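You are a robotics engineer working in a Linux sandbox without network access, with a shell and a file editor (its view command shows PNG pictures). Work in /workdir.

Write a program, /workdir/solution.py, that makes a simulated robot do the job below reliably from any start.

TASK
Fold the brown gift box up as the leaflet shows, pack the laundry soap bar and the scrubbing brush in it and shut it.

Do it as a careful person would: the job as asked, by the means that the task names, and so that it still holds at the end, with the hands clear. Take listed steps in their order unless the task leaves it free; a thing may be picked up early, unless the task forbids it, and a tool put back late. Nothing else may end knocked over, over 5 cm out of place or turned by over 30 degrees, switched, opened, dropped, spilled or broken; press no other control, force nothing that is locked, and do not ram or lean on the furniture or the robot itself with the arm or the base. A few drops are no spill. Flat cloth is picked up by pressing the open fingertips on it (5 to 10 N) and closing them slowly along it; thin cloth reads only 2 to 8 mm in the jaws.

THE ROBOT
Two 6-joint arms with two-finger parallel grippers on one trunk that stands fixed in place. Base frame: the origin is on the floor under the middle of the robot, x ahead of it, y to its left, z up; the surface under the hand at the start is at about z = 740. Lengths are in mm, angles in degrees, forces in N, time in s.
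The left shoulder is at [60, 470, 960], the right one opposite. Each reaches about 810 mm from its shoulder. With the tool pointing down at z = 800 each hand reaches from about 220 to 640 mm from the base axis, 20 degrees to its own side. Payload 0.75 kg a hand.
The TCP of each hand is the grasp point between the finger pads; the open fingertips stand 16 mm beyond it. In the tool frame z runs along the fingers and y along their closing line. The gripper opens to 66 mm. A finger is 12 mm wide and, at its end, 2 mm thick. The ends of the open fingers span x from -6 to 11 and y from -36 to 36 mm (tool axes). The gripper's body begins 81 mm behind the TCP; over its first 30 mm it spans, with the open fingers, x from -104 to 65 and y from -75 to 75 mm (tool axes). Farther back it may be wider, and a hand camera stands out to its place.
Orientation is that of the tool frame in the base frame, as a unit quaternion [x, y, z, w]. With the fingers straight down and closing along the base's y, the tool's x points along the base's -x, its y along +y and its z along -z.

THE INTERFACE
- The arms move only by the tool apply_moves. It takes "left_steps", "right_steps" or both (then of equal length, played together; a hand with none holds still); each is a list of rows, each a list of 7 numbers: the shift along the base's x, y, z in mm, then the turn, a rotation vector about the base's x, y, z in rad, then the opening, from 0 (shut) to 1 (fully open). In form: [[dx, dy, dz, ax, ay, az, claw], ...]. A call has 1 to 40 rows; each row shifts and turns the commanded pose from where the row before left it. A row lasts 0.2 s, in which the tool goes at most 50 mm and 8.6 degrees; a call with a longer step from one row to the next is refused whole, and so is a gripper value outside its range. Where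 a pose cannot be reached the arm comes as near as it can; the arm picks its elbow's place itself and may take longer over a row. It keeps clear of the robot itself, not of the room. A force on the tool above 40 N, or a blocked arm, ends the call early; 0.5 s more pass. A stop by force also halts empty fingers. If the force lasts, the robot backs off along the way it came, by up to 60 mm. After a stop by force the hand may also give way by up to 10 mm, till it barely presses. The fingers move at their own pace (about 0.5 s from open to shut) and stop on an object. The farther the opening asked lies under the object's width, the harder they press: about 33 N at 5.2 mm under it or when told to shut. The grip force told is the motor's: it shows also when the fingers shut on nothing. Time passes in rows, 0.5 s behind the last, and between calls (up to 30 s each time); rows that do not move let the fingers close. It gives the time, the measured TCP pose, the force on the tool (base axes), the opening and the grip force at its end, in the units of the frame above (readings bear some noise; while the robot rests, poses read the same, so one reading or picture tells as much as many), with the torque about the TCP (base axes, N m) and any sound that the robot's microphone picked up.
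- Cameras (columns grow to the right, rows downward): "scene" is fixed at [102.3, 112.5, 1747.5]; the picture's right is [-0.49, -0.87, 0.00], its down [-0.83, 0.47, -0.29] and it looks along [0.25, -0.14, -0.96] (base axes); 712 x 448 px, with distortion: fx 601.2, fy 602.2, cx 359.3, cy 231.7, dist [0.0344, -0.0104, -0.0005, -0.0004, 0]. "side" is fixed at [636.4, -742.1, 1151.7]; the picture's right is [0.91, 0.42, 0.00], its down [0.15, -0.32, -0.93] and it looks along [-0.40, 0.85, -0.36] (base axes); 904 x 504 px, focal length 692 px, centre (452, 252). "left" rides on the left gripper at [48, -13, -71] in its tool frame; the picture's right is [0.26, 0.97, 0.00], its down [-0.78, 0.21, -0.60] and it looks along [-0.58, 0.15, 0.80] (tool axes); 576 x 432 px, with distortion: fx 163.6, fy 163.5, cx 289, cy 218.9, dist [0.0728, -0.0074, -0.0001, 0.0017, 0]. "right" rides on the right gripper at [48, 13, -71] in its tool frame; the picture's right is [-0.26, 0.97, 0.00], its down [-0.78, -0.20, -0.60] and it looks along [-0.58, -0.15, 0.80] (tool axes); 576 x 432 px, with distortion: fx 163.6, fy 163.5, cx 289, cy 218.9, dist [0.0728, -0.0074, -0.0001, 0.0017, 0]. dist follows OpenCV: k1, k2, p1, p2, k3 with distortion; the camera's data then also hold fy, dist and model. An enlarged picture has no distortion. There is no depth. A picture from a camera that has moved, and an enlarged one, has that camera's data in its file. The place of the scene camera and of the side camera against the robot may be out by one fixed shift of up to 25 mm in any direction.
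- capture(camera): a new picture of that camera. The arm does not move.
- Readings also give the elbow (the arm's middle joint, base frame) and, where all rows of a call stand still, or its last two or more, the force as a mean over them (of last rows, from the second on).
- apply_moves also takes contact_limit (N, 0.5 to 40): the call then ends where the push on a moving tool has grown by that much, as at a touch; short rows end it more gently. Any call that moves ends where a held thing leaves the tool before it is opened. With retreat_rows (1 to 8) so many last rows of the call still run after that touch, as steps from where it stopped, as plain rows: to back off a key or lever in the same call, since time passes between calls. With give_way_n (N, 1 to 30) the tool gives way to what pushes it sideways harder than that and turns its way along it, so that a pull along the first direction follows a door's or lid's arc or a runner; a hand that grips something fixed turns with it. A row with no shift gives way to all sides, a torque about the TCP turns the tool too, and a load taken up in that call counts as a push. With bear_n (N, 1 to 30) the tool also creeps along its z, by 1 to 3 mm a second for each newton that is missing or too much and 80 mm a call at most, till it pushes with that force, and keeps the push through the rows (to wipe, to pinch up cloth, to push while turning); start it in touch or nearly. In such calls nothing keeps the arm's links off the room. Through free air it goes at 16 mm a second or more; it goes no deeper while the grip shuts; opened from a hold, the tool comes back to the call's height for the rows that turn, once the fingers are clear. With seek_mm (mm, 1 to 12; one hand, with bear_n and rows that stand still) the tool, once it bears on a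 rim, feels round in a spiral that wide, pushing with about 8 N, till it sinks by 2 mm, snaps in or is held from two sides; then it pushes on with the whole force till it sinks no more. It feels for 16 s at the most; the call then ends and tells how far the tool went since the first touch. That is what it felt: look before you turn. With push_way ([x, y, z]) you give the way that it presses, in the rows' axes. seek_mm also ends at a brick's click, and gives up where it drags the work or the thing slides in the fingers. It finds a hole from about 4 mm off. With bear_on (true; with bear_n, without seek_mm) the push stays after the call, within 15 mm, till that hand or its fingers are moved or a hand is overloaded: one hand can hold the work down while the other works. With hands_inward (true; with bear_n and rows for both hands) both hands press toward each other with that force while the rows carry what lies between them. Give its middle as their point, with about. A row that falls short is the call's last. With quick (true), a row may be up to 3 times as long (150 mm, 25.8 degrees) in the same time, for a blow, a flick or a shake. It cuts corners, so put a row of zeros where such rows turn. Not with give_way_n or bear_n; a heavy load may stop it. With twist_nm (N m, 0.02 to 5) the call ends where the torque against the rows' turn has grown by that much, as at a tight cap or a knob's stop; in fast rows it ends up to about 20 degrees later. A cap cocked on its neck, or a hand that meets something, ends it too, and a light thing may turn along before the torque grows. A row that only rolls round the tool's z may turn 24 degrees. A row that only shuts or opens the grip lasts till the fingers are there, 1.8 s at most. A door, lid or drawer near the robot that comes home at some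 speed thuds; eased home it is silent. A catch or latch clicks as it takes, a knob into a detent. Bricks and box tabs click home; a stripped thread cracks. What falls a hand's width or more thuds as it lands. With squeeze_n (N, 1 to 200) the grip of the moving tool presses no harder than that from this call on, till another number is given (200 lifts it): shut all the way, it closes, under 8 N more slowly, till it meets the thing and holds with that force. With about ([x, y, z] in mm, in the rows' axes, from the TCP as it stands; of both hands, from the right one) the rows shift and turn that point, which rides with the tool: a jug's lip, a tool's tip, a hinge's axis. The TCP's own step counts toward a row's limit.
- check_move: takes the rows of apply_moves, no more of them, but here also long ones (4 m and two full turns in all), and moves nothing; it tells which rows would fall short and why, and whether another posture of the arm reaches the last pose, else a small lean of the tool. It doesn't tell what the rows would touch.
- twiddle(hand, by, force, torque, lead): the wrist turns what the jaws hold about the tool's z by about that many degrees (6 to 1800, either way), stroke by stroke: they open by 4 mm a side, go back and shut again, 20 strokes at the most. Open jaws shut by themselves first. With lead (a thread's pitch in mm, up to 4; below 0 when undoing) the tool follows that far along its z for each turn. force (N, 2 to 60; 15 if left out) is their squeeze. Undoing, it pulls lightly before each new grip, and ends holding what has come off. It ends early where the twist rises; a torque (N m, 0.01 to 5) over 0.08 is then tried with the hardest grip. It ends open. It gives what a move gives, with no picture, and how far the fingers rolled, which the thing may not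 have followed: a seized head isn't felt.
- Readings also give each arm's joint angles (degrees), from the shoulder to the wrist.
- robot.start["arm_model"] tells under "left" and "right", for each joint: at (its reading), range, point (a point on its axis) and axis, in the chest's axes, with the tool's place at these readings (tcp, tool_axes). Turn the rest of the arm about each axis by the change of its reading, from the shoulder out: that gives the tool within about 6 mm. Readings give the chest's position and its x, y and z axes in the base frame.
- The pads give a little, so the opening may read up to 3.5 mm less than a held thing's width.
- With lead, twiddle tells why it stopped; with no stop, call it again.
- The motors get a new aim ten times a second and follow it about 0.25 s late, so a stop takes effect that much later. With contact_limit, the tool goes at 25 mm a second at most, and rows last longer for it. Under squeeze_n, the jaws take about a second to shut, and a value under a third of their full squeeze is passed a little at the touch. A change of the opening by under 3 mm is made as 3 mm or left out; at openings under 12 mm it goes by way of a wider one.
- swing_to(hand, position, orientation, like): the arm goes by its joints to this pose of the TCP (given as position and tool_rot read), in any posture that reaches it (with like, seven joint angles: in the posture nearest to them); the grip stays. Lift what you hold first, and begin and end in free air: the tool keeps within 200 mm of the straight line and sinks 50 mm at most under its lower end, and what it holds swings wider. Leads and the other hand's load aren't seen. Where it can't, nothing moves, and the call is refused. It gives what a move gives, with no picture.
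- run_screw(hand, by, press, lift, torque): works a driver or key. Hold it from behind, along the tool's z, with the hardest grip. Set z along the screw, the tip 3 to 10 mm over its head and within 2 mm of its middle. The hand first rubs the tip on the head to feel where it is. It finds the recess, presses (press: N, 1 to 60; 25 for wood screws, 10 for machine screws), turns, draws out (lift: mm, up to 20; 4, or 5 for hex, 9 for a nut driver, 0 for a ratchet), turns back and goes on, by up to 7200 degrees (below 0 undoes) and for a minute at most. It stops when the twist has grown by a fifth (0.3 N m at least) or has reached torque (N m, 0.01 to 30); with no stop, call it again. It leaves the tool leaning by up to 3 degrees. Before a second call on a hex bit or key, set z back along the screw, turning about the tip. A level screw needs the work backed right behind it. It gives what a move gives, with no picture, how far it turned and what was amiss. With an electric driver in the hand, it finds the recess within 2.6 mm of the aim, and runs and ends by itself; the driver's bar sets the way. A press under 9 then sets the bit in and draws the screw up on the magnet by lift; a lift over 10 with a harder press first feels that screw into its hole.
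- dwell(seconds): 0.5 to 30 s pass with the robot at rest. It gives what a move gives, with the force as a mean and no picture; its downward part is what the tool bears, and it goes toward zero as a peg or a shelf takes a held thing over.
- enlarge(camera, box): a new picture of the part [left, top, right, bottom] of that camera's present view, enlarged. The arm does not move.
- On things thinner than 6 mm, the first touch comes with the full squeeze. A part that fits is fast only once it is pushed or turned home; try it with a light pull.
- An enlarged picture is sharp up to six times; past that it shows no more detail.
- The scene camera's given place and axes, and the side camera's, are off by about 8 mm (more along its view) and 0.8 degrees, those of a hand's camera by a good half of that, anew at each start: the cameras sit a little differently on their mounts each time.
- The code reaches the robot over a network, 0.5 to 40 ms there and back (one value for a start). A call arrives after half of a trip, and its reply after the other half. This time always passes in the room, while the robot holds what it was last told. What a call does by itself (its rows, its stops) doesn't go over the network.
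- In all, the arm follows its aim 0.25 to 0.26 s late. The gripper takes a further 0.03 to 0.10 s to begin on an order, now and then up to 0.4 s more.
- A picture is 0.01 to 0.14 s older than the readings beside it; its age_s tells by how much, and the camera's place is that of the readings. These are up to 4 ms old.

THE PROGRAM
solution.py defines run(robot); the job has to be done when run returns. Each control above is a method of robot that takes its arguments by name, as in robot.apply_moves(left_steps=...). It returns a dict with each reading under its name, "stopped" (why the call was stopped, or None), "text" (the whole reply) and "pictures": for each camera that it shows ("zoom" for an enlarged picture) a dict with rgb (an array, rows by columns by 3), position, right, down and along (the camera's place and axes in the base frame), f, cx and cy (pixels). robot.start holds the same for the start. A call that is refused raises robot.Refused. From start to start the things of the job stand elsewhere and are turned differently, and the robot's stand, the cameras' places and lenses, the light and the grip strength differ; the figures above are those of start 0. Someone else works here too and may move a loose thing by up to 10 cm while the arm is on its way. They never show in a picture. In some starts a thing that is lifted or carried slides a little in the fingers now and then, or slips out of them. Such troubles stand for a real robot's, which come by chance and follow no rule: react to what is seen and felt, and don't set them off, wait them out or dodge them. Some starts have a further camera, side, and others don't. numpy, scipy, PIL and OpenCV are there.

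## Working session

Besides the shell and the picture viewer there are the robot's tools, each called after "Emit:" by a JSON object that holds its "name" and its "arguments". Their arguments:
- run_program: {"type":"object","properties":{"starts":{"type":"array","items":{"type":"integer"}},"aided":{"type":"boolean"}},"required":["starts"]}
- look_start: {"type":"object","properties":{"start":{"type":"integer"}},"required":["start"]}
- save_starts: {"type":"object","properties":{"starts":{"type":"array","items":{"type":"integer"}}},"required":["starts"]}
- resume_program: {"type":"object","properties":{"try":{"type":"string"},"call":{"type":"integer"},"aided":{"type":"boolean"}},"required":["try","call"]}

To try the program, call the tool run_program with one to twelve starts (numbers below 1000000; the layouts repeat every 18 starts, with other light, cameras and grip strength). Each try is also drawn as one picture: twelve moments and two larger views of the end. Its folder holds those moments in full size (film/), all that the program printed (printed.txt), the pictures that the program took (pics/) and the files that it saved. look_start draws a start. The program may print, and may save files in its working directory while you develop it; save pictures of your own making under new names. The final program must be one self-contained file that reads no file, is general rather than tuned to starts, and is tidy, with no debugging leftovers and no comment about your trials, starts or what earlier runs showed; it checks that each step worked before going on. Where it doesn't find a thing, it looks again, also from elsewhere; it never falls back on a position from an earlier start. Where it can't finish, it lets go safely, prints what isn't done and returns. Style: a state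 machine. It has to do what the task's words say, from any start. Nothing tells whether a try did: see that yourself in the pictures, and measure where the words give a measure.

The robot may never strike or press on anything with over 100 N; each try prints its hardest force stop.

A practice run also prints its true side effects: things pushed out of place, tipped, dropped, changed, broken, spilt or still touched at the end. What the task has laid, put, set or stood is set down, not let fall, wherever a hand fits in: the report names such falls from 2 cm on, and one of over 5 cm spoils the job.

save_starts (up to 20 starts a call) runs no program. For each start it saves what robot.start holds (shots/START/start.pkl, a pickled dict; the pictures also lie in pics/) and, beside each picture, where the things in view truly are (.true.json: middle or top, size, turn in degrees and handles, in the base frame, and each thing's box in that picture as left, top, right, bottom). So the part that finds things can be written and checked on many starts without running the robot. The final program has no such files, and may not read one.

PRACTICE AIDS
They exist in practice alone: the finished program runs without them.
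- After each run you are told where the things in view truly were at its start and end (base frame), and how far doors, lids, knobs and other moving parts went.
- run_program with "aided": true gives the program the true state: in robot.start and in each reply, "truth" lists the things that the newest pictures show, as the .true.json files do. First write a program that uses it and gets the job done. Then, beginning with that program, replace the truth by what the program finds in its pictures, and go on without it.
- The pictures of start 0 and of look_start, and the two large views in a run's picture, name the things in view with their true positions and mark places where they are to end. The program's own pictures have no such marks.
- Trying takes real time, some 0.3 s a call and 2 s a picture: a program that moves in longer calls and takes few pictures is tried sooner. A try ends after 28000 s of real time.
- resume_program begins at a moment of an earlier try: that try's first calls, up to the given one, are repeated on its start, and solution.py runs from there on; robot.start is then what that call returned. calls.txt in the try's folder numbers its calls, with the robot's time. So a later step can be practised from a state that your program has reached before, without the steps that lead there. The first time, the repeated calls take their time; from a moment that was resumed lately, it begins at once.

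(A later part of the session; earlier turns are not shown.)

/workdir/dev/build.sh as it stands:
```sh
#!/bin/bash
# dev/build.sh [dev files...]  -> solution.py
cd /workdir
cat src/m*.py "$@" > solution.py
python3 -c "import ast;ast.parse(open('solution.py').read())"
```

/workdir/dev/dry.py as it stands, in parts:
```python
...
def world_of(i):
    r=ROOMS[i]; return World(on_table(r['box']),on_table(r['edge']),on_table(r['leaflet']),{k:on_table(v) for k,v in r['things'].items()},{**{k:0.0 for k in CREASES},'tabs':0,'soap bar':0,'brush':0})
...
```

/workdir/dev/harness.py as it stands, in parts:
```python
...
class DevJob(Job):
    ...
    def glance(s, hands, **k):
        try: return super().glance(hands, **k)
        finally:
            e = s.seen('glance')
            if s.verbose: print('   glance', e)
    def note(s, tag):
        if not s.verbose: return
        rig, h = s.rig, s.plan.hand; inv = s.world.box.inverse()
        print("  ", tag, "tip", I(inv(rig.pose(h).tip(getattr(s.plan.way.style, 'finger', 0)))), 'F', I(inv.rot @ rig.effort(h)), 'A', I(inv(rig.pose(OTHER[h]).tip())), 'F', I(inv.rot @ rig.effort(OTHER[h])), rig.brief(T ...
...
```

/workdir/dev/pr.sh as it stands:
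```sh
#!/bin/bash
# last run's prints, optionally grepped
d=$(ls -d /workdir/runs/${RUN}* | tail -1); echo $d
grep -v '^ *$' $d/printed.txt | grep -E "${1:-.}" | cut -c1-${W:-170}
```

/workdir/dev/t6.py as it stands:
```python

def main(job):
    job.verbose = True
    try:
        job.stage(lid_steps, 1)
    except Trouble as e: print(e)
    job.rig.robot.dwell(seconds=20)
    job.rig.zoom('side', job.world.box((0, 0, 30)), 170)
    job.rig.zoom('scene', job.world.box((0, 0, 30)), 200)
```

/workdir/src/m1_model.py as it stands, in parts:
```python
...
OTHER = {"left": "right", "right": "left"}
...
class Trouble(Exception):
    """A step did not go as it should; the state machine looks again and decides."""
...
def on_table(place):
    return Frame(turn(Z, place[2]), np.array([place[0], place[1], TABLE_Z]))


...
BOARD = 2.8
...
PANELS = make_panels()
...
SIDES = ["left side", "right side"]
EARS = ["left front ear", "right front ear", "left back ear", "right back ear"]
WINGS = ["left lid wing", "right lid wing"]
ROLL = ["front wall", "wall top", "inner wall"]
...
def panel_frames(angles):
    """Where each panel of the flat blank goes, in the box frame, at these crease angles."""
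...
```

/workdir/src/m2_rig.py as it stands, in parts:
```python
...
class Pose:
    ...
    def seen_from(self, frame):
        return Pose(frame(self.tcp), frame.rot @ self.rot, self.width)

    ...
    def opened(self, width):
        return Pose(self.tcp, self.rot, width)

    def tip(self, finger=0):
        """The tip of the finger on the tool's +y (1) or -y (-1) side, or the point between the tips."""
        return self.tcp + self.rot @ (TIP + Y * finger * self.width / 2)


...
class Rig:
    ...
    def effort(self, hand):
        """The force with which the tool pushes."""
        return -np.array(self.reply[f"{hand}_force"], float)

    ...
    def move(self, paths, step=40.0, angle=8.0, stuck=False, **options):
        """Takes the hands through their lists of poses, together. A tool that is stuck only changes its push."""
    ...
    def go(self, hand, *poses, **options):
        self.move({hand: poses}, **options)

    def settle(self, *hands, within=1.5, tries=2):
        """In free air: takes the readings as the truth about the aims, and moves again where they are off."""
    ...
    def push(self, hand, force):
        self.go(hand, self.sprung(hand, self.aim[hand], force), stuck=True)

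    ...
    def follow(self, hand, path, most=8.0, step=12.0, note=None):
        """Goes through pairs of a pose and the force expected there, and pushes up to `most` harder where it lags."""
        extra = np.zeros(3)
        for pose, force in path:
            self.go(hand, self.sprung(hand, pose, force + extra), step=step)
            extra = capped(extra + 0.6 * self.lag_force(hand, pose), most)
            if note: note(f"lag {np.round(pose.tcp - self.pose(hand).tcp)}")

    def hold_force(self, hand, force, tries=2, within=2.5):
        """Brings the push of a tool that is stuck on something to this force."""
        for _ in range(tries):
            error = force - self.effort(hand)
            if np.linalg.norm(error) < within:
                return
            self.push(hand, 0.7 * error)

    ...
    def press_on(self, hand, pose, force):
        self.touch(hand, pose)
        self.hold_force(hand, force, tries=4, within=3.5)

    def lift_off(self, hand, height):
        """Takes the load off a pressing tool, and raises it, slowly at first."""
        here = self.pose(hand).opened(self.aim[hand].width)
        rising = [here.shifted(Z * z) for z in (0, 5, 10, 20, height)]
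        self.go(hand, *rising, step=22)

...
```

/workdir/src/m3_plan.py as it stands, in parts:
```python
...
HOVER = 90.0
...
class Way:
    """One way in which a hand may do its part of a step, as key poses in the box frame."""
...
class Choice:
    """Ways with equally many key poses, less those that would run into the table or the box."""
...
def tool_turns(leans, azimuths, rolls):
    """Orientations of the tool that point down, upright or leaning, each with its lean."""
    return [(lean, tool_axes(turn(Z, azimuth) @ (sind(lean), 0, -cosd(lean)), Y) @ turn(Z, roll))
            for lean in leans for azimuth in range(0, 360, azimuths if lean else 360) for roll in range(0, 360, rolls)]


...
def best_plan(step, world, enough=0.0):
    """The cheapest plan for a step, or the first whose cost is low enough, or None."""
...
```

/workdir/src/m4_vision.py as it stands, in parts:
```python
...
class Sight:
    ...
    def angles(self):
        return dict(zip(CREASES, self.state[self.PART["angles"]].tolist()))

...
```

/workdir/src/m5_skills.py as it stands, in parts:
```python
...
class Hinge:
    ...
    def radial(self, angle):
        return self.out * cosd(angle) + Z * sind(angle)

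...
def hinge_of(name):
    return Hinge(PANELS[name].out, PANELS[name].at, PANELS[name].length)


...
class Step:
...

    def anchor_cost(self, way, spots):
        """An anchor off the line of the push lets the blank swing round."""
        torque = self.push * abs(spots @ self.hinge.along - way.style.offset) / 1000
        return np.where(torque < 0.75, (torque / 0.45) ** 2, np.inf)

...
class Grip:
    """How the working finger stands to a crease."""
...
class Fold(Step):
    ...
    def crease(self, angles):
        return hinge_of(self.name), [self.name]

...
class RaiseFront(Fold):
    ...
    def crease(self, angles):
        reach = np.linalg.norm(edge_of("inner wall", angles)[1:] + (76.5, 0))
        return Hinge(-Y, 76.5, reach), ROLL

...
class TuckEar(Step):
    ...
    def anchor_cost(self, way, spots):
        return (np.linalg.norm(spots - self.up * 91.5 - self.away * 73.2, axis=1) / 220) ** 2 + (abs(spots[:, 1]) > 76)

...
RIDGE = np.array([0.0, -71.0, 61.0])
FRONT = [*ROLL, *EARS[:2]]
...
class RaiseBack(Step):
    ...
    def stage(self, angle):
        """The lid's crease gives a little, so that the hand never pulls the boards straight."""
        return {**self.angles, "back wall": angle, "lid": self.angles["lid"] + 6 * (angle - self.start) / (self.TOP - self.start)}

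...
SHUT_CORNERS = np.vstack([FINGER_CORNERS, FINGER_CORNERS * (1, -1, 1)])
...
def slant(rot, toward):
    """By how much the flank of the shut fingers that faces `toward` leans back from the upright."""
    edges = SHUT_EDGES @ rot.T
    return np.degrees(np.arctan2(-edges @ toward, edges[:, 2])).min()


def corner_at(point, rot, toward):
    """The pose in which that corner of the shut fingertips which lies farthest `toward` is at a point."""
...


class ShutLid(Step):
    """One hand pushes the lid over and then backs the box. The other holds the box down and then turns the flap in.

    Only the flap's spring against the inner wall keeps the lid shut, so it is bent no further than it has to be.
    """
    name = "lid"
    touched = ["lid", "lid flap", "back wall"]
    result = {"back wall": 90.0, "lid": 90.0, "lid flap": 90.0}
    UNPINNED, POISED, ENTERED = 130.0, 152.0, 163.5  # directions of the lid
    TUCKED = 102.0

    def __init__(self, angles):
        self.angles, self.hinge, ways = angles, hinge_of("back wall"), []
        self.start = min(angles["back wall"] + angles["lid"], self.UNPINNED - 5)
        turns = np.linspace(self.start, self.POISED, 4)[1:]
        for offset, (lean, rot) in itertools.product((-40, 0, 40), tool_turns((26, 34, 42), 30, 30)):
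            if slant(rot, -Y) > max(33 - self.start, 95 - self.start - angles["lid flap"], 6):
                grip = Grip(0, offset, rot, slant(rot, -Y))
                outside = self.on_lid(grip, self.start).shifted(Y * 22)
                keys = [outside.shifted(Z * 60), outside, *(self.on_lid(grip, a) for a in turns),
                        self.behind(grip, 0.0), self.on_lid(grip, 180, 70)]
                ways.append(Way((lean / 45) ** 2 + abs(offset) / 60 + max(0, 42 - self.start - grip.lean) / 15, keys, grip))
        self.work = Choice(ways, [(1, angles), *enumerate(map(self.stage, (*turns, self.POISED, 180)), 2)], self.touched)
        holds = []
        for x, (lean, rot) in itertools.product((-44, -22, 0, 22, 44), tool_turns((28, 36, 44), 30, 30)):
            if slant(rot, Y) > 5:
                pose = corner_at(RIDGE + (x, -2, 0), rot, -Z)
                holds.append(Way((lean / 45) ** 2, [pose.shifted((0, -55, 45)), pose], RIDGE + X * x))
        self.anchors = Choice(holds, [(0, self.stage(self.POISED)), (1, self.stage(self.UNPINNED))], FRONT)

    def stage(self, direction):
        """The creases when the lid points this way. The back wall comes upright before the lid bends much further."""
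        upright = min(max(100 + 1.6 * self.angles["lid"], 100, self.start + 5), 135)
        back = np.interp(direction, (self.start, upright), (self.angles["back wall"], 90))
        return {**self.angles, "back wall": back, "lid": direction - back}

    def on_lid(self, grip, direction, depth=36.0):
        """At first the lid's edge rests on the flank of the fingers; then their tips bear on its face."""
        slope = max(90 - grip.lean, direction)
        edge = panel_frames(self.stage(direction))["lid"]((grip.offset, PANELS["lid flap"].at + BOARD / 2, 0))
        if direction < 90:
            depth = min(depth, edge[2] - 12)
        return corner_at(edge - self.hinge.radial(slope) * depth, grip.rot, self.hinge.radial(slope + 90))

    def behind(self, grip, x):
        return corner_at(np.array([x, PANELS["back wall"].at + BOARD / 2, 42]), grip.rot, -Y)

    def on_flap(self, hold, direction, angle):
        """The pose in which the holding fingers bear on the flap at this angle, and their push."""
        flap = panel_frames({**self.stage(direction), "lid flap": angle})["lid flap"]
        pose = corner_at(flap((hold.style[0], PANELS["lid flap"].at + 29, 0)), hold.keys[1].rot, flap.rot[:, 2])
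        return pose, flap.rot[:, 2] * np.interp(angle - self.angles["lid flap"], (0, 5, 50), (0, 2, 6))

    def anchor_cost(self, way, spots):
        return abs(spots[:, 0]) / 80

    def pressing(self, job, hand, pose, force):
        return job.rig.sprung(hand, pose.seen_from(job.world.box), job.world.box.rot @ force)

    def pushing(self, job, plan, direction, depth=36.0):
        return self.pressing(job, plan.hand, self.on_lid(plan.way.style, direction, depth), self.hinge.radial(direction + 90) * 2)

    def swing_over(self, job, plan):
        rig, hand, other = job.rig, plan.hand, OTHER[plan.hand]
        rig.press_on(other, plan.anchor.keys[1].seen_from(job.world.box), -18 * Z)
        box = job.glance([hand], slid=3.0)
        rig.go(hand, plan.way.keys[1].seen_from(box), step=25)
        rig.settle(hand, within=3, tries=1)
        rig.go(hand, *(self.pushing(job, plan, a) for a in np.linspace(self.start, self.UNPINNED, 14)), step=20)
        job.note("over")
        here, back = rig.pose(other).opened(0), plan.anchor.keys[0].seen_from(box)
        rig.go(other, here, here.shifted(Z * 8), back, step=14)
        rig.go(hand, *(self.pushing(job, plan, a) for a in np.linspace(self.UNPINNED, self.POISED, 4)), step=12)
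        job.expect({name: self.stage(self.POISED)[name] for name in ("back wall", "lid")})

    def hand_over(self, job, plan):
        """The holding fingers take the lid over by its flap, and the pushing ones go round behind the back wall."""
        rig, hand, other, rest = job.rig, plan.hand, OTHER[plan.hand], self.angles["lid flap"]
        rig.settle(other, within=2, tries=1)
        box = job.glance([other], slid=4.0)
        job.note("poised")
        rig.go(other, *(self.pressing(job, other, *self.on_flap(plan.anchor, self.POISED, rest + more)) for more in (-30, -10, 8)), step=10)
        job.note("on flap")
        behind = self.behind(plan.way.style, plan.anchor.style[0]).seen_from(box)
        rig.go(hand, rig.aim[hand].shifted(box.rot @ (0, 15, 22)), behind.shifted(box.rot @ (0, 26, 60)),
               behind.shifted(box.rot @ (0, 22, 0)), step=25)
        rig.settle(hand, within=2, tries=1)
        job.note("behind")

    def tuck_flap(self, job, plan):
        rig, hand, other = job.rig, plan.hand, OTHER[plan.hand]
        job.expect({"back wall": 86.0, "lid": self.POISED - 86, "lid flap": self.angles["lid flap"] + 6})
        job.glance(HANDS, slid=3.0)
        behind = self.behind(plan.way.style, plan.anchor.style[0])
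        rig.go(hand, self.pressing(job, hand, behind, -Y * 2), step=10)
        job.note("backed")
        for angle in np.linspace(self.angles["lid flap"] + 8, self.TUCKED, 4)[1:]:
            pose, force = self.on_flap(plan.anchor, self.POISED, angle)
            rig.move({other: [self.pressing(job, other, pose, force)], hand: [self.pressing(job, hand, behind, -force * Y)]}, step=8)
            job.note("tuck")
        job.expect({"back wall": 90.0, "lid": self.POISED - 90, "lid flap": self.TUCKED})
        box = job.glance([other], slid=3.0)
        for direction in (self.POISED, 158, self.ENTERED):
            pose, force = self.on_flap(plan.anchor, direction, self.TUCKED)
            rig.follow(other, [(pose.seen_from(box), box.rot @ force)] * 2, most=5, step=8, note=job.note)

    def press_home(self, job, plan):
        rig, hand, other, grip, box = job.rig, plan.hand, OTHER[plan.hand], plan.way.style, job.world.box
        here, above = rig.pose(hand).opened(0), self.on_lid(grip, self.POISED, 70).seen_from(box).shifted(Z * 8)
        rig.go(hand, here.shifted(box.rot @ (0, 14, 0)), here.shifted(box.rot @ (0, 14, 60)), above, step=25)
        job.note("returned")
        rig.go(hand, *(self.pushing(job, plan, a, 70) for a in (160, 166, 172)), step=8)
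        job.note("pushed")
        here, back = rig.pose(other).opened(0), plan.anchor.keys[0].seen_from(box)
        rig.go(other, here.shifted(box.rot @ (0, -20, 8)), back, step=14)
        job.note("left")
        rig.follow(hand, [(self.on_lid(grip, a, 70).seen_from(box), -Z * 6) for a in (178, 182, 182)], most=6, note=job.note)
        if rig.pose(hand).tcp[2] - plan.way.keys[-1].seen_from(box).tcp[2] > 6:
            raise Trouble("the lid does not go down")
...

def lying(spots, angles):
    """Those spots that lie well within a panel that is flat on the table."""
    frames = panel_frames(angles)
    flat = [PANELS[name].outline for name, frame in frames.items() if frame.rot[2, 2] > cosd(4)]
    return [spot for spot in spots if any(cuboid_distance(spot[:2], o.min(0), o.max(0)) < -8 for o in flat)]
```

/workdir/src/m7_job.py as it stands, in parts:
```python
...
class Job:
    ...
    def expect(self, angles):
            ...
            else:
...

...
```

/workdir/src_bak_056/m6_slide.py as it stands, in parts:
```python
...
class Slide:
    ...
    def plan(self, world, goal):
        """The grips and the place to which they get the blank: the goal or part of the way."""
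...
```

```bash
cd /workdir && W=200 dev/pr.sh | sed 's/fw=90 wt=89 iw=90//'
```

```text
/workdir/runs/061_start15
   NOTE taken
== ShutLid lid left cost 3.7 z -0,-7,-7 tip -40,272,49 anchor 22,-71,61 -3,5,-8
   glance err -1,-4,-0 rbe+4
   glance err -3,-4,0 rbe+4
   over tip -38,13,139 F -2,-1,-4 A 24,-67,63 F 0,2,-19 t=934 #704 (397,9,-37) ? bw=90 l=40 lf=51 ls=90 lbe=91 llw=93 rs=89 rbe=97 rlw=95
   glance err -0,-3,-1 rbe+4
   poised tip -41,-11,115 F -2,-0,-3 A 16,-112,109 F -1,-4,3 t=938 #707 (390,0,-33) l=58
   on flap tip -43,-15,113 F -0,1,-3 A 22,-76,110 F 1,-0,-3 t=941 #708 (390,0,-33) l=62 lf=58
   behind tip 20,105,34 F -10,-1,3 A 22,-77,109 F -1,1,-2 t=944 #710 (390,0,-33) 
   glance err -3,-3,-1 lf+4 rbe+4
   backed tip 23,82,39 F -11,-2,4 A 24,-76,110 F 0,2,-2 t=946 #713 (390,0,-33) lf=59
   tuck tip 22,82,38 F -12,-3,4 A 24,-77,100 F -2,0,-4 t=947 #714 (390,0,-33) l=66 lf=64
   tuck tip 25,81,45 F 9,-4,-2 A 23,-70,97 F 0,7,-4 t=947 #715 (389,-1,-33) l=64 lf=87
   tuck tip 23,71,44 F 4,-3,-2 A 24,-60,97 F 1,6,-3 t=948 #716 (384,-10,-33) bw=89 l=45 lf=106
   glance err 2,2,-1 l+20 rbe+4
   lag [-2. -3. -1.] tip 20,66,45 F 4,-0,-2 A 21,-61,96 F -1,-6,3 t=949 #718 (369,-31,-35) bw=72 l=38 lf=54
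   lag [-1. -1.  0.] tip 19,65,45 F 4,-1,-1 A 21,-63,96 F -1,-5,3 t=950 #719 (368,-32,-35) bw=71
   lag [-3. -3. -0.] tip 19,65,45 F 3,-1,-2 A 22,-63,82 F -1,-0,-1 t=951 #720 (368,-32,-35) 
   lag [-0. -1. -1.] tip 19,65,45 F 4,-1,-2 A 21,-66,82 F -1,-4,3 t=952 #721 (368,-32,-35) 
   lag [-3. -3. -2.] tip 19,65,45 F 5,-2,-2 A 21,-65,70 F 0,-0,-2 t=953 #722 (368,-33,-35) 
   lag [-1. -1. -2.] tip 19,65,45 F 5,-2,-1 A 21,-67,70 F -1,-6,4 t=953 #723 (368,-33,-35) 
   returned tip -39,8,111 F -9,0,2 A 21,-68,70 F -2,-5,4 t=956 #724 (358,-33,-31) bw=82 l=45
   pushed tip -34,2,100 F 13,-7,-24 A 26,-71,68 F -2,2,4 t=957 #725 (362,-39,-29) bw=80 l=56 lf=42
   left tip -33,-3,98 F 7,-5,-24 A 23,-122,110 F -1,-6,4 t=959 #726 (362,-39,-29) bw=82 l=57 lbe=94 llw=92 rs=90 rbe=99
   TROUBLE stopped in row 2 (left hand): the force on the tool passed its limit at 45 N (the readings t=960 #727 (364,-38,-29) bw=84 l=65 lbe=89 rbe=89 rlw=95 p bar=400,-47,757,61,0 brush=345,-8,758,-
   done t=966 #732 (363,-37,-28)  bw=48 l=36 lf=49 ls=90 lbe=90 llw=92 rs=90 rbe=90 rlw=95 p bar=400,-45,757,62,0 brush=343,-7,758,-116,0 | err 11,21,0 bw+32 l-31 lf-5 lbe-6 rbe+12
too many steps
END t=966 #734 (363,-37,-28)  bw=48 l=36 lf=49 ls=90 lbe=90 llw=92 rs=90 rfe=90? rbe=90 rlw=95 p bar=400,-45,757,62,0 brush=343,-7,758,-116,0
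```

```bash
cd /workdir
python3 - <<'EOF'
K='src/m5_skills.py'
s=open(K).read()
def sub(a,b):
    global s
    assert s.count(a)==1,(a,s.count(a)); s=s.replace(a,b)
sub("""    UNPINNED, POISED, ENTERED = 130.0, 152.0, 163.5  # directions of the lid
    TUCKED = 102.0
""","""    UNPINNED, POISED = 130.0, 152.0  # directions of the lid
    TUCK = [(152, 88), (154, 96), (156, 102), (156, 103), (160, 103)]  # the lid's direction and the flap's angle
""")
sub("""            if slant(rot, Y) > 5:
                pose = corner_at(RIDGE + (x, -2, 0), rot, -Z)
""","""            pose = corner_at(RIDGE + (x, -2, 0), rot, -Z)
            if slant(rot, Y) > 3 and pose.tcp[1] - corner_at(RIDGE + (x, -2, 0), rot, Y).tcp[1] > 6.5:
""")
i=s.index("    def on_flap(self, hold"); j=s.index("    def anchor_cost(self, way, spots):\n        return abs(spots[:, 0]) / 80")
s=s[:i]+'''    def on_flap(self, hold, direction, angle):
        """The pose in which the holding fingers bear on the flap at this angle."""
        flap = panel_frames({**self.stage(direction), "lid flap": angle})["lid flap"]
        return corner_at(flap((hold.style[0], PANELS["lid flap"].at + 29, 0)), hold.keys[1].rot, flap.rot[:, 2])

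'''+s[j:]
i=s.index("    def pressing(self, job, hand, pose, force):"); j=s.index("def lying(spots")
s=s[:i]+'''    def push_lid(self, job, plan, directions, depth=36.0, **options):
        job.rig.go(plan.hand, *(self.on_lid(plan.way.style, a, depth).seen_from(job.world.box) for a in directions), **options)

    def swing_over(self, job, plan):
        rig, hand, other = job.rig, plan.hand, OTHER[plan.hand]
        rig.press_on(other, plan.anchor.keys[1].seen_from(job.world.box), -18 * Z)
        box = job.glance([hand], slid=3.0)
        rig.go(hand, plan.way.keys[1].seen_from(box), step=25)
        rig.settle(hand, within=3, tries=1)
        self.push_lid(job, plan, np.linspace(self.start, self.UNPINNED, 14), step=20)
        job.note("over")
        here, back = rig.pose(other).opened(0), plan.anchor.keys[0].seen_from(box)
        rig.go(other, here, here.shifted(Z * 8), back, step=14)
        self.push_lid(job, plan, np.linspace(self.UNPINNED, self.POISED, 4), step=12)
        job.expect({name: self.stage(self.POISED)[name] for name in ("back wall", "lid")})

    def hand_over(self, job, plan):
        """The holding fingers take the lid over by its flap, and the pushing ones go round behind the back wall."""
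        rig, hand, other, rest = job.rig, plan.hand, OTHER[plan.hand], self.angles["lid flap"]
        rig.settle(other, within=2, tries=1)
        box = job.glance([other], slid=6.0)
        job.note("poised")
        rig.go(other, *(self.on_flap(plan.anchor, self.POISED, rest + more).seen_from(box) for more in (-30, -10, 12)), step=10)
        job.note("on flap")
        behind = self.behind(plan.way.style, plan.anchor.style[0]).seen_from(box)
        rig.go(hand, rig.aim[hand].shifted(box.rot @ (0, 15, 22)), behind.shifted(box.rot @ (0, 26, 60)),
               behind.shifted(box.rot @ (0, 22, 0)), behind.shifted(box.rot @ (0, 14, 0)), step=25)
        rig.settle(hand, within=2, tries=1)
        rig.go(hand, behind.shifted(box.rot @ (0, -2, 0)), step=8)
        job.note("behind")

    def tuck_flap(self, job, plan):
        """Turns the flap in and draws it down past the ridge, minding how far the hand behind the box gives way."""
        rig, hand, other, hold = job.rig, plan.hand, OTHER[plan.hand], plan.anchor
        rig.go(other, self.on_flap(hold, self.POISED, 84).seen_from(job.world.box), step=8)
        job.note("bent")
        job.expect({"back wall": 89.0, "lid": self.POISED - 89, "lid flap": 78.0})
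        box, backed = job.glance([other], slid=4.0), rig.pose(hand).tip()
        poses = [self.on_flap(hold, *stage) for stage in self.TUCK]
        landed = hold.keys[1].shifted(Y * (poses[-1].tcp - hold.keys[1].tcp)[1] + Y)

        def shifted(pose):
            return pose.shifted(Y * ((rig.pose(hand).tip() - backed) @ box.rot[:, 1])).seen_from(box)

        rig.follow(other, ((shifted(pose), np.zeros(3)) for pose in (*poses, landed)), most=9, step=8, note=job.note)
        for _ in range(3):
            rig.push(other, -Z * np.clip(0.7 * (14 + rig.effort(other)[2]), 0, 7))
            job.note("landed")

    def press_home(self, job, plan):
        rig, hand, other, grip, box = job.rig, plan.hand, OTHER[plan.hand], plan.way.style, job.world.box
        here, above = rig.pose(hand).opened(0), self.on_lid(grip, self.POISED, 60).seen_from(box).shifted(Z * 8)
        rig.go(hand, here.shifted(box.rot @ (0, 14, 0)), here.shifted(box.rot @ (0, 14, 60)), above, step=25)
        job.note("returned")
        self.push_lid(job, plan, (160, 167), 60, step=8)
        job.note("pushed")
        here, back = rig.pose(other).opened(0), plan.anchor.keys[0].seen_from(box)
        rig.go(other, here, here.shifted(box.rot @ (0, -6, 6)), back, step=10)
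        for direction in (171, 175, 179, 183):
            self.push_lid(job, plan, [direction], 60, step=8)
            job.note("down")
            if rig.effort(hand)[2] < -16:
                break
        if rig.pose(hand).tcp[2] - plan.way.keys[-1].seen_from(box).tcp[2] > 8:
            raise Trouble("the lid does not go down")
        rig.hold_force(hand, -Z * 18)
        job.note("press")
        rig.lift_off(hand, HOVER - 20)

    def perform(self, job, plan):
        for phase in (self.swing_over, self.hand_over, self.tuck_flap, self.press_home):
            phase(job, plan)


'''+s[j:]
sub("self.on_lid(grip, 180, 70)]","self.on_lid(grip, 180, 60)]")
open(K,'w').write(s)
EOF
cat > dev/q.py <<'EOF'
from dry import *
w=world_of(15); w.box=on_table((396,5,-37)); w.things={}
w.angles.update({k:90. for k in (*SIDES,*EARS,*ROLL)},tabs=1); w.angles.update({'back wall':26.,'lid flap':51.,**{k:94. for k in WINGS}})
t=time.time(); s=ShutLid(w.angles); p=best_plan(s,w); print(time.time()-t,p.cost,p.hand,p.way.style.offset,p.way.style.lean,p.way.keys[1].rot[:,2],p.anchor.style,p.anchor.keys[1].rot[:,2])
R=p.anchor.keys[1].rot; print(SHUT_CORNERS@R.T)
for d,a in s.TUCK: print(d,a,s.on_flap(p.anchor,d,a).tip())
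print(p.anchor.keys[1].tip())
EOF
timeout 100 python3 dev/q.py; dev/build.sh dev/harness.py dev/saved.py dev/t6.py && python3 -c "import solution" && echo built
```

```text
0.1699841022491455 3.723399099219669 left -40 23.22196677755446 [-0.  -0.7 -0.7] [ 22. -71.  61.] [-0.3  0.5 -0.8]
[[ 1.   5.2  2.9]
 [-0.8  5.2  3.6]
 [-1.  -5.2 -2.9]
 [-2.9 -5.2 -2.2]
 [ 1.   5.2  2.9]
 [ 2.9  5.2  2.2]
 [-1.  -5.2 -2.9]
 [ 0.8 -5.2 -3.6]]
152 88 [ 21.  -70.6  98.5]
154 96 [ 21.  -68.4  91.7]
156 102 [ 21.  -66.7  85.9]
156 103 [ 21.  -66.2  85.8]
160 103 [ 21.  -68.   76.1]
[ 22.4 -67.8  64.1]
built
```

Emit:
{"name": "resume_program", "arguments": {"try": "060_start15", "call": 692, "aided": true}}

```text
start 15: the program ran to its end; ended at 986 s after 39 calls; force stops 1, the hardest at 40 N; side effects: none; picture: runs/062_start15/film.png
truly, at the start (base frame, mm): brown gift box middle [398.0, 58.0, 741.0], turned 38.0 degrees; laundry soap bar middle [357.0, -330.0, 754.0], turned 12.0 degrees; brown gift box inside top [397.0, 60.0, 743.0], turned 38.0 degrees; scrubbing brush middle [336.0, -225.0, 755.0], turned 8.0 degrees; brown gift box back wall middle [333.0, 141.0, 741.0], turned to -0.0 degrees (shut 90.0, open 0.0); brown gift box left back ear middle [240.0, 65.0, 741.0], turned to 0.0 degrees (shut 90.0, open 0.0); brown gift box left side middle [303.0, -16.0, 741.0], turned to 0.0 degrees (shut 90.0, open 0.0); brown gift box lid middle [271.0, 220.0, 741.0], turned to -0.0 degrees (shut 90.0, open 0.0); brown gift box right back ear middle [429.0, 213.0, 741.0], turned to 0.0 degrees (shut 90.0, open 0.0); brown gift box right side middle [493.0, 133.0, 741.0], turned to -0.0 degrees (shut 90.0, open 0.0); brown gift box left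 lid wing middle [184.0, 156.0, 741.0], turned to 0.0 degrees (shut 90.0, open 0.0); brown gift box left front ear middle [367.0, -96.0, 741.0], turned to -0.0 degrees (shut 90.0, open 0.0); brown gift box front wall middle [463.0, -24.0, 741.0], turned to -0.0 degrees (shut 90.0, open 0.0); brown gift box right lid wing middle [355.0, 290.0, 741.0], turned to 0.0 degrees (shut 90.0, open 0.0); brown gift box wall top middle [483.0, -50.0, 741.0], turned to -0.0 degrees (shut 90.0, open 0.0); brown gift box right front ear middle [556.0, 52.0, 741.0], turned to -0.0 degrees (shut 90.0, open 0.0)
truly, at the end (base frame, mm): brown gift box middle [388.0, -9.0, 741.0], turned -33.0 degrees; laundry soap bar middle [422.0, -23.0, 757.0], turned 56.0 degrees; brown gift box inside top [389.0, -8.0, 743.0], turned -33.0 degrees; scrubbing brush middle [369.0, 20.0, 758.0], turned -122.0 degrees; brown gift box left lid wing middle [372.0, 122.0, 861.0], turned to 92.8 degrees (shut 90.0, open 0.0); brown gift box lid flap middle [449.0, 84.0, 943.0], turned to 52.3 degrees (shut 90.0, open 0.0); brown gift box wall top middle [348.0, -71.0, 799.0], turned to 89.0 degrees (shut 90.0, open 0.0); brown gift box lid middle [455.0, 92.0, 855.0], turned to 36.8 degrees (shut 90.0, open 0.0); brown gift box front wall middle [346.0, -73.0, 770.0], turned to 89.5 degrees (shut 90.0, open 0.0); brown gift box inner wall middle [350.0, -67.0, 771.0], turned to 90.2 degrees (shut 90.0, open 0.0); brown gift box left back ear middle [377.0, 87.0, 770.0], turned to 89.2 degrees (shut 90.0, open 0.0); brown gift box left front ear middle [296.0, -36.0, 770.0], turned to 89.6 degrees (shut 90.0, open 0.0); brown gift box left side middle [312.0, 41.0, 770.0], turned to 89.8 degrees (shut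 90.0, open 0.0); brown gift box right front ear middle [400.0, -105.0, 770.0], turned to 89.6 degrees (shut 90.0, open 0.0); brown gift box back wall middle [441.0, 71.0, 763.0], turned to 47.8 degrees (shut 90.0, open 0.0); brown gift box right side middle [465.0, -60.0, 770.0], turned to 89.2 degrees (shut 90.0, open 0.0)
truly, parts that move: brown gift box back wall turns from 90 (shut) to 0 (open) degrees: -0 at the start, -0 to 90.5 on the way, 47.8 at the end; brown gift box left back ear turns from 90 (shut) to 0 (open) degrees: 0 at the start, 0 to 91.3 on the way, 89.2 at the end; brown gift box left side turns from 90 (shut) to 0 (open) degrees: 0 at the start, 0 to 89.8 on the way, 89.8 at the end; brown gift box lid turns from 90 (shut) to 0 (open) degrees: -0 at the start, -0.6 to 69.3 on the way, 36.8 at the end; brown gift box right back ear turns from 90 (shut) to 0 (open) degrees: 0 at the start, 0 to 97.3 on the way, 89.2 at the end; brown gift box right side turns from 90 (shut) to 0 (open) degrees: -0 at the start, -0 to 89.2 on the way, 89.2 at the end; brown gift box left lid wing turns from 90 (shut) to 0 (open) degrees: 0 at the start, 0 to 92.8 on the way, 92.8 at the end; brown gift box left front ear turns from 90 (shut) to 0 (open) degrees: -0 at the start, -0 to 89.6 on the way, 89.6 at the end
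```

```bash
cd /workdir && W=200 dev/pr.sh | sed 's/fw=90 wt=89 iw=90//'
```

```text
/workdir/runs/062_start15
   NOTE taken
== ShutLid lid left cost 3.7 z -0,-7,-7 tip -40,272,49 anchor 22,-71,61 -3,5,-8
   glance err -1,-4,-0 rbe+4
   glance err -3,-4,0 rbe+4
   over tip -38,18,139 F -2,-1,-4 A 22,-67,63 F -1,0,-19 t=934 #703 (397,9,-37) ? bw=90 l=38 lf=51 ls=90 lbe=91 llw=93 rs=89 rbe=97 rlw=95
   glance err -1,-5,-1 rbe+4
   poised tip -39,-7,115 F -1,-1,-2 A 16,-114,109 F -1,-5,3 t=938 #706 (391,2,-33) fw=90 l=58
   on flap tip -41,-12,115 F -2,0,-2 A 21,-80,107 F -1,-1,-3 t=940 #707 (391,2,-33) l=62 lf=58
   behind tip 24,81,41 F 1,-0,2 A 20,-80,107 F 0,-1,-3 t=945 #710 (391,2,-33) 
   bent tip 24,83,41 F 0,-1,3 A 21,-72,99 F 1,6,-3 t=946 #711 (391,2,-33) bw=87 l=66 lf=75
   glance err -2,-4,-1 rbe+4
   lag [-0. -1.  2.] tip 25,84,41 F 1,-2,2 A 21,-70,97 F 1,7,-2 t=947 #713 (391,2,-33) bw=86 l=68 lf=78
   lag [0. 0. 0.] tip 26,84,41 F 2,-1,1 A 21,-68,92 F 1,6,-3 t=947 #714 (391,2,-33) l=69 lf=86 rbe=93
   lag [0. 0. 0.] tip 26,85,41 F 3,-2,2 A 21,-66,85 F -0,6,-3 t=948 #715 (391,2,-33) bw=85 l=66 lf=96 lbe=90 rbe=89
   lag [-1. -0. -0.] tip 26,85,41 F 2,-1,1 A 21,-64,86 F 1,5,-1 t=949 #716 (391,2,-33) l=63 lf=98
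   lag [ 0. -0.  2.] tip 26,85,41 F 2,-1,2 A 20,-66,74 F -1,-1,-2 t=950 #717 (386,-6,-34) bw=72 l=39 lf=52
   lag [-2. -0. -1.] tip 26,85,41 F 2,-2,2 A 24,-64,65 F 1,4,-2 t=951 #718 (386,-6,-34) 
   landed tip 26,85,41 F 2,-1,2 A 23,-66,58 F 0,1,-2 t=952 #719 (386,-6,-34) 
   landed tip 26,85,41 F 1,-1,3 A 23,-68,55 F -1,-1,-8 t=952 #720 (386,-6,-34) 
   landed tip 26,85,41 F 2,-1,2 A 23,-67,55 F 1,1,-15 t=953 #721 (386,-6,-34) 
   returned tip -35,8,115 F -9,-2,0 A 23,-67,55 F 0,2,-15 t=956 #722 (386,-6,-34) bw=90 l=49 lf=53
   TROUBLE stopped in row 5 (left hand): the force on the tool passed its limit at 40 N (the readings t=957 #723 (388,-9,-33) bw=83 l=60 lf=38 p bar=422,-23,757,56,0 brush=369,20,758,-122,0
   done t=964 #728 (388,-9,-33)  bw=48 l=37 lf=52 ls=90 lbe=89 llw=93 rs=89 rbe=89 rlw=95 p bar=422,-23,757,56,0 brush=369,20,758,-122,0 | err 6,7,-1 l+4 lf-5 rbe+15 rlw+4
too many steps
END t=964 #730 (388,-9,-33)  bw=48 l=37 lf=52 ls=90 lfe=90 lbe=89 llw=93 rs=89 rfe=90 rbe=89? rlw=95? p bar=422,-23,757,56,0 brush=369,20,758,-122,0
```

```bash
cd /workdir
cp src/m5_skills.py src_bak_057/m5_backstop.py
python3 - <<'EOF'
K='src/m5_skills.py'
s=open(K).read(); i=s.index('class ShutLid(Step):'); j=s.index('def lying(spots')
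s=s[:i]+'''class ShutLid(Step):
    """One hand pushes the lid over and bears on it near its crease. The other holds the box, then turns the flap in.

    Only the flap's spring against the inner wall keeps the lid shut, so it is bent no further than it has to be.
    """
    name = "lid"
    touched = ["lid", "lid flap"]
    result = {"back wall": 90.0, "lid": 90.0, "lid flap": 90.0}
    UNPINNED, POISED, ENTERED = 132.0, 153.0, 163.0  # directions of the lid
    TUCKED = 103.0
    LEVER = 52.0

    def __init__(self, angles):
        self.angles, self.hinge, ways = angles, hinge_of("back wall"), []
        self.start = min(angles["back wall"] + angles["lid"], self.UNPINNED - 5)
        turns = np.linspace(self.start, 180, 5)[1:]
        for offset, (lean, rot) in itertools.product((-30, 0, 30), tool_turns((15, 26, 34, 42), 30, 30)):
            if slant(rot, -Y) > max(33 - self.start, 95 - self.start - angles["lid flap"], -10):
                grip = Grip(0, offset, rot, slant(rot, -Y))
                outside = self.on_lid(grip, self.start).shifted(Y * 22)
                keys = [outside.shifted(Z * 60), outside, *(self.on_lid(grip, a) for a in turns)]
                ways.append(Way((lean / 45) ** 2 + abs(offset) / 60 + max(0, 42 - self.start - grip.lean) / 15, keys, grip))
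        self.work = Choice(ways, [(1, angles), *enumerate(map(self.stage, turns), 2)], self.touched)
        holds = []
        for x, (lean, rot) in itertools.product((-40, -20, 0, 20, 40), tool_turns((28, 36, 44), 30, 30)):
            pose = corner_at(RIDGE + (x, -2, 0), rot, -Z)
            if slant(rot, Y) > 3 and pose.tcp[1] - corner_at(RIDGE + (x, -2, 0), rot, Y).tcp[1] > 6.5:
                holds.append(Way((lean / 45) ** 2, [pose.shifted((0, -55, 45)), pose], RIDGE + X * x))
        self.anchors = Choice(holds, [(0, self.stage(self.POISED)), (1, self.stage(self.UNPINNED))], FRONT)

    def stage(self, direction):
        """The creases when the lid points this way. The back wall comes upright before the lid bends much further."""
        upright = min(max(100 + 1.6 * self.angles["lid"], 100, self.start + 5), 135)
        back = np.interp(direction, (self.start, upright), (self.angles["back wall"], 90))
        return {**self.angles, "back wall": back, "lid": direction - back}

    def on_lid(self, grip, direction):
        """At first the lid's edge rests on the flank of the fingers; then their tips slide down its face."""
        slope = max(90 - grip.lean, direction)
        edge = panel_frames(self.stage(direction))["lid"]((grip.offset, PANELS["lid flap"].at + BOARD / 2, 0))
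        depth = np.interp(direction, (12, 80, 130), (26, 40, PANELS["lid"].length - self.LEVER))
        return corner_at(edge - self.hinge.radial(slope) * depth, grip.rot, self.hinge.radial(slope + 90))

    def on_flap(self, hold, direction, angle):
        """The pose in which the holding fingers bear on the flap at this angle."""
        flap = panel_frames({**self.stage(direction), "lid flap": angle})["lid flap"]
        return corner_at(flap((hold.style[0], PANELS["lid flap"].at + 32, 0)), hold.keys[1].rot, flap.rot[:, 2])

    def anchor_cost(self, way, spots):
        return abs(spots[:, 0] - way.style.offset) / 50 + abs(spots[:, 0]) / 120

    def push_lid(self, job, plan, directions, **options):
        job.rig.go(plan.hand, *(self.on_lid(plan.way.style, a).seen_from(job.world.box) for a in directions), **options)

    def swing_over(self, job, plan):
        rig, hand, other = job.rig, plan.hand, OTHER[plan.hand]
        rig.press_on(other, plan.anchor.keys[1].seen_from(job.world.box), -18 * Z)
        box = job.glance([hand], slid=3.0)
        rig.go(hand, plan.way.keys[1].seen_from(box), step=25)
        rig.settle(hand, within=3, tries=1)
        self.push_lid(job, plan, np.linspace(self.start, self.UNPINNED + 4, 14), step=20)
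        job.note("over")
        here, back = rig.pose(other).opened(0), plan.anchor.keys[0].seen_from(box)
        rig.go(other, here, here.shifted(Z * 8), back, step=14)
        self.push_lid(job, plan, np.linspace(self.UNPINNED + 4, self.POISED + 3, 4), step=8)
        job.expect({name: self.stage(self.POISED)[name] for name in ("back wall", "lid")})

    def tuck_flap(self, job, plan):
        """Turns the flap in and takes it down past the ridge, on which the fingers then press again."""
        rig, hand, other, hold, rest = job.rig, plan.hand, OTHER[plan.hand], plan.anchor, self.angles["lid flap"]
        rig.settle(other, within=2, tries=1)
        box = job.glance([other], slid=6.0)
        job.note("poised")
        rig.go(other, *(self.on_flap(hold, self.POISED, a).seen_from(box) for a in (rest - 30, rest - 10, 72)), step=10)
        job.note("on flap")
        for angle in (82, 92, 100):
            rig.push(hand, box.rot @ self.hinge.radial(self.POISED + 90) * np.clip(0.7 * (7 + rig.effort(hand)[2]), 0, 4))
            rig.go(other, self.on_flap(hold, self.POISED, angle).seen_from(box), step=8)
            job.note("bent")
        job.expect({"back wall": 89.0, "lid": self.POISED - 89, "lid flap": 90.0})
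        box = job.glance([other], slid=5.0)
        rig.follow(other, [(self.on_flap(hold, self.POISED + 2, self.TUCKED).seen_from(box), box.rot @ Y * 4)] * 2, most=6, step=8, note=job.note)
        sink = self.on_flap(hold, self.ENTERED, self.TUCKED).tcp - self.on_flap(hold, self.POISED + 2, self.TUCKED).tcp
        lid_sink = self.on_lid(plan.way.style, self.ENTERED).tcp - self.on_lid(plan.way.style, self.POISED + 2).tcp
        rig.move({other: [rig.aim[other].shifted(box.rot @ sink)], hand: [rig.aim[hand].shifted(box.rot @ lid_sink)]}, step=6)
        job.note("sunk")
        for _ in range(3):
            rig.push(other, -Z * np.clip(0.7 * (12 + rig.effort(other)[2]), 0, 7))
            job.note("landed")

    def press_home(self, job, plan):
        rig, hand, other, box = job.rig, plan.hand, OTHER[plan.hand], job.world.box
        rig.hold_force(hand, box.rot @ self.hinge.radial(self.ENTERED + 90) * 11, tries=1)
        job.note("pushed")
        here, back = rig.pose(other).opened(0), plan.anchor.keys[0].seen_from(box)
        rig.go(other, here, here.shifted(box.rot @ (0, -6, 6)), back, step=10)
        for _ in range(8):
            job.note("down")
            if rig.effort(hand)[2] < -20:
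                break
            rig.go(hand, rig.aim[hand].shifted(-Z * 4), step=8)
        if rig.pose(hand).tcp[2] - plan.way.keys[-1].seen_from(box).tcp[2] > 6:
            raise Trouble("the lid does not go down")
        rig.lift_off(hand, HOVER - 20)

    def perform(self, job, plan):
        for phase in (self.swing_over, self.tuck_flap, self.press_home):
            phase(job, plan)


'''+s[j:]
open(K,'w').write(s)
EOF
cat > dev/q.py <<'EOF'
from dry import *
w=world_of(15); w.box=on_table((396,5,-37)); w.things={}
w.angles.update({k:90. for k in (*SIDES,*EARS,*ROLL)},tabs=1); w.angles.update({'back wall':26.,'lid flap':51.,**{k:94. for k in WINGS}})
t=time.time(); s=ShutLid(w.angles); p=best_plan(s,w); print(time.time()-t,p.cost,p.hand,p.way.style.offset,p.way.style.lean,p.way.keys[1].rot[:,2],p.anchor.style,p.anchor.keys[1].rot[:,2])
print([k.tip() for k in p.way.keys])
EOF
timeout 100 python3 dev/q.py; dev/build.sh dev/harness.py dev/saved.py dev/t6.py && python3 -c "import solution" && echo built
```

```text
0.21321725845336914 4.635420744373201 left -30 23.22196677755446 [-0.  -0.7 -0.7] [  0. -71.  61.] [-0.3  0.5 -0.8]
[array([-30. , 273.5, 118. ]), array([-30. , 273.5,  58. ]), array([-30. , 159.1, 142.6]), array([-30. ,  64.1, 133.9]), array([-30. ,  31.1,  97.1]), array([-30. ,  18.6,  64.1])]
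built
```

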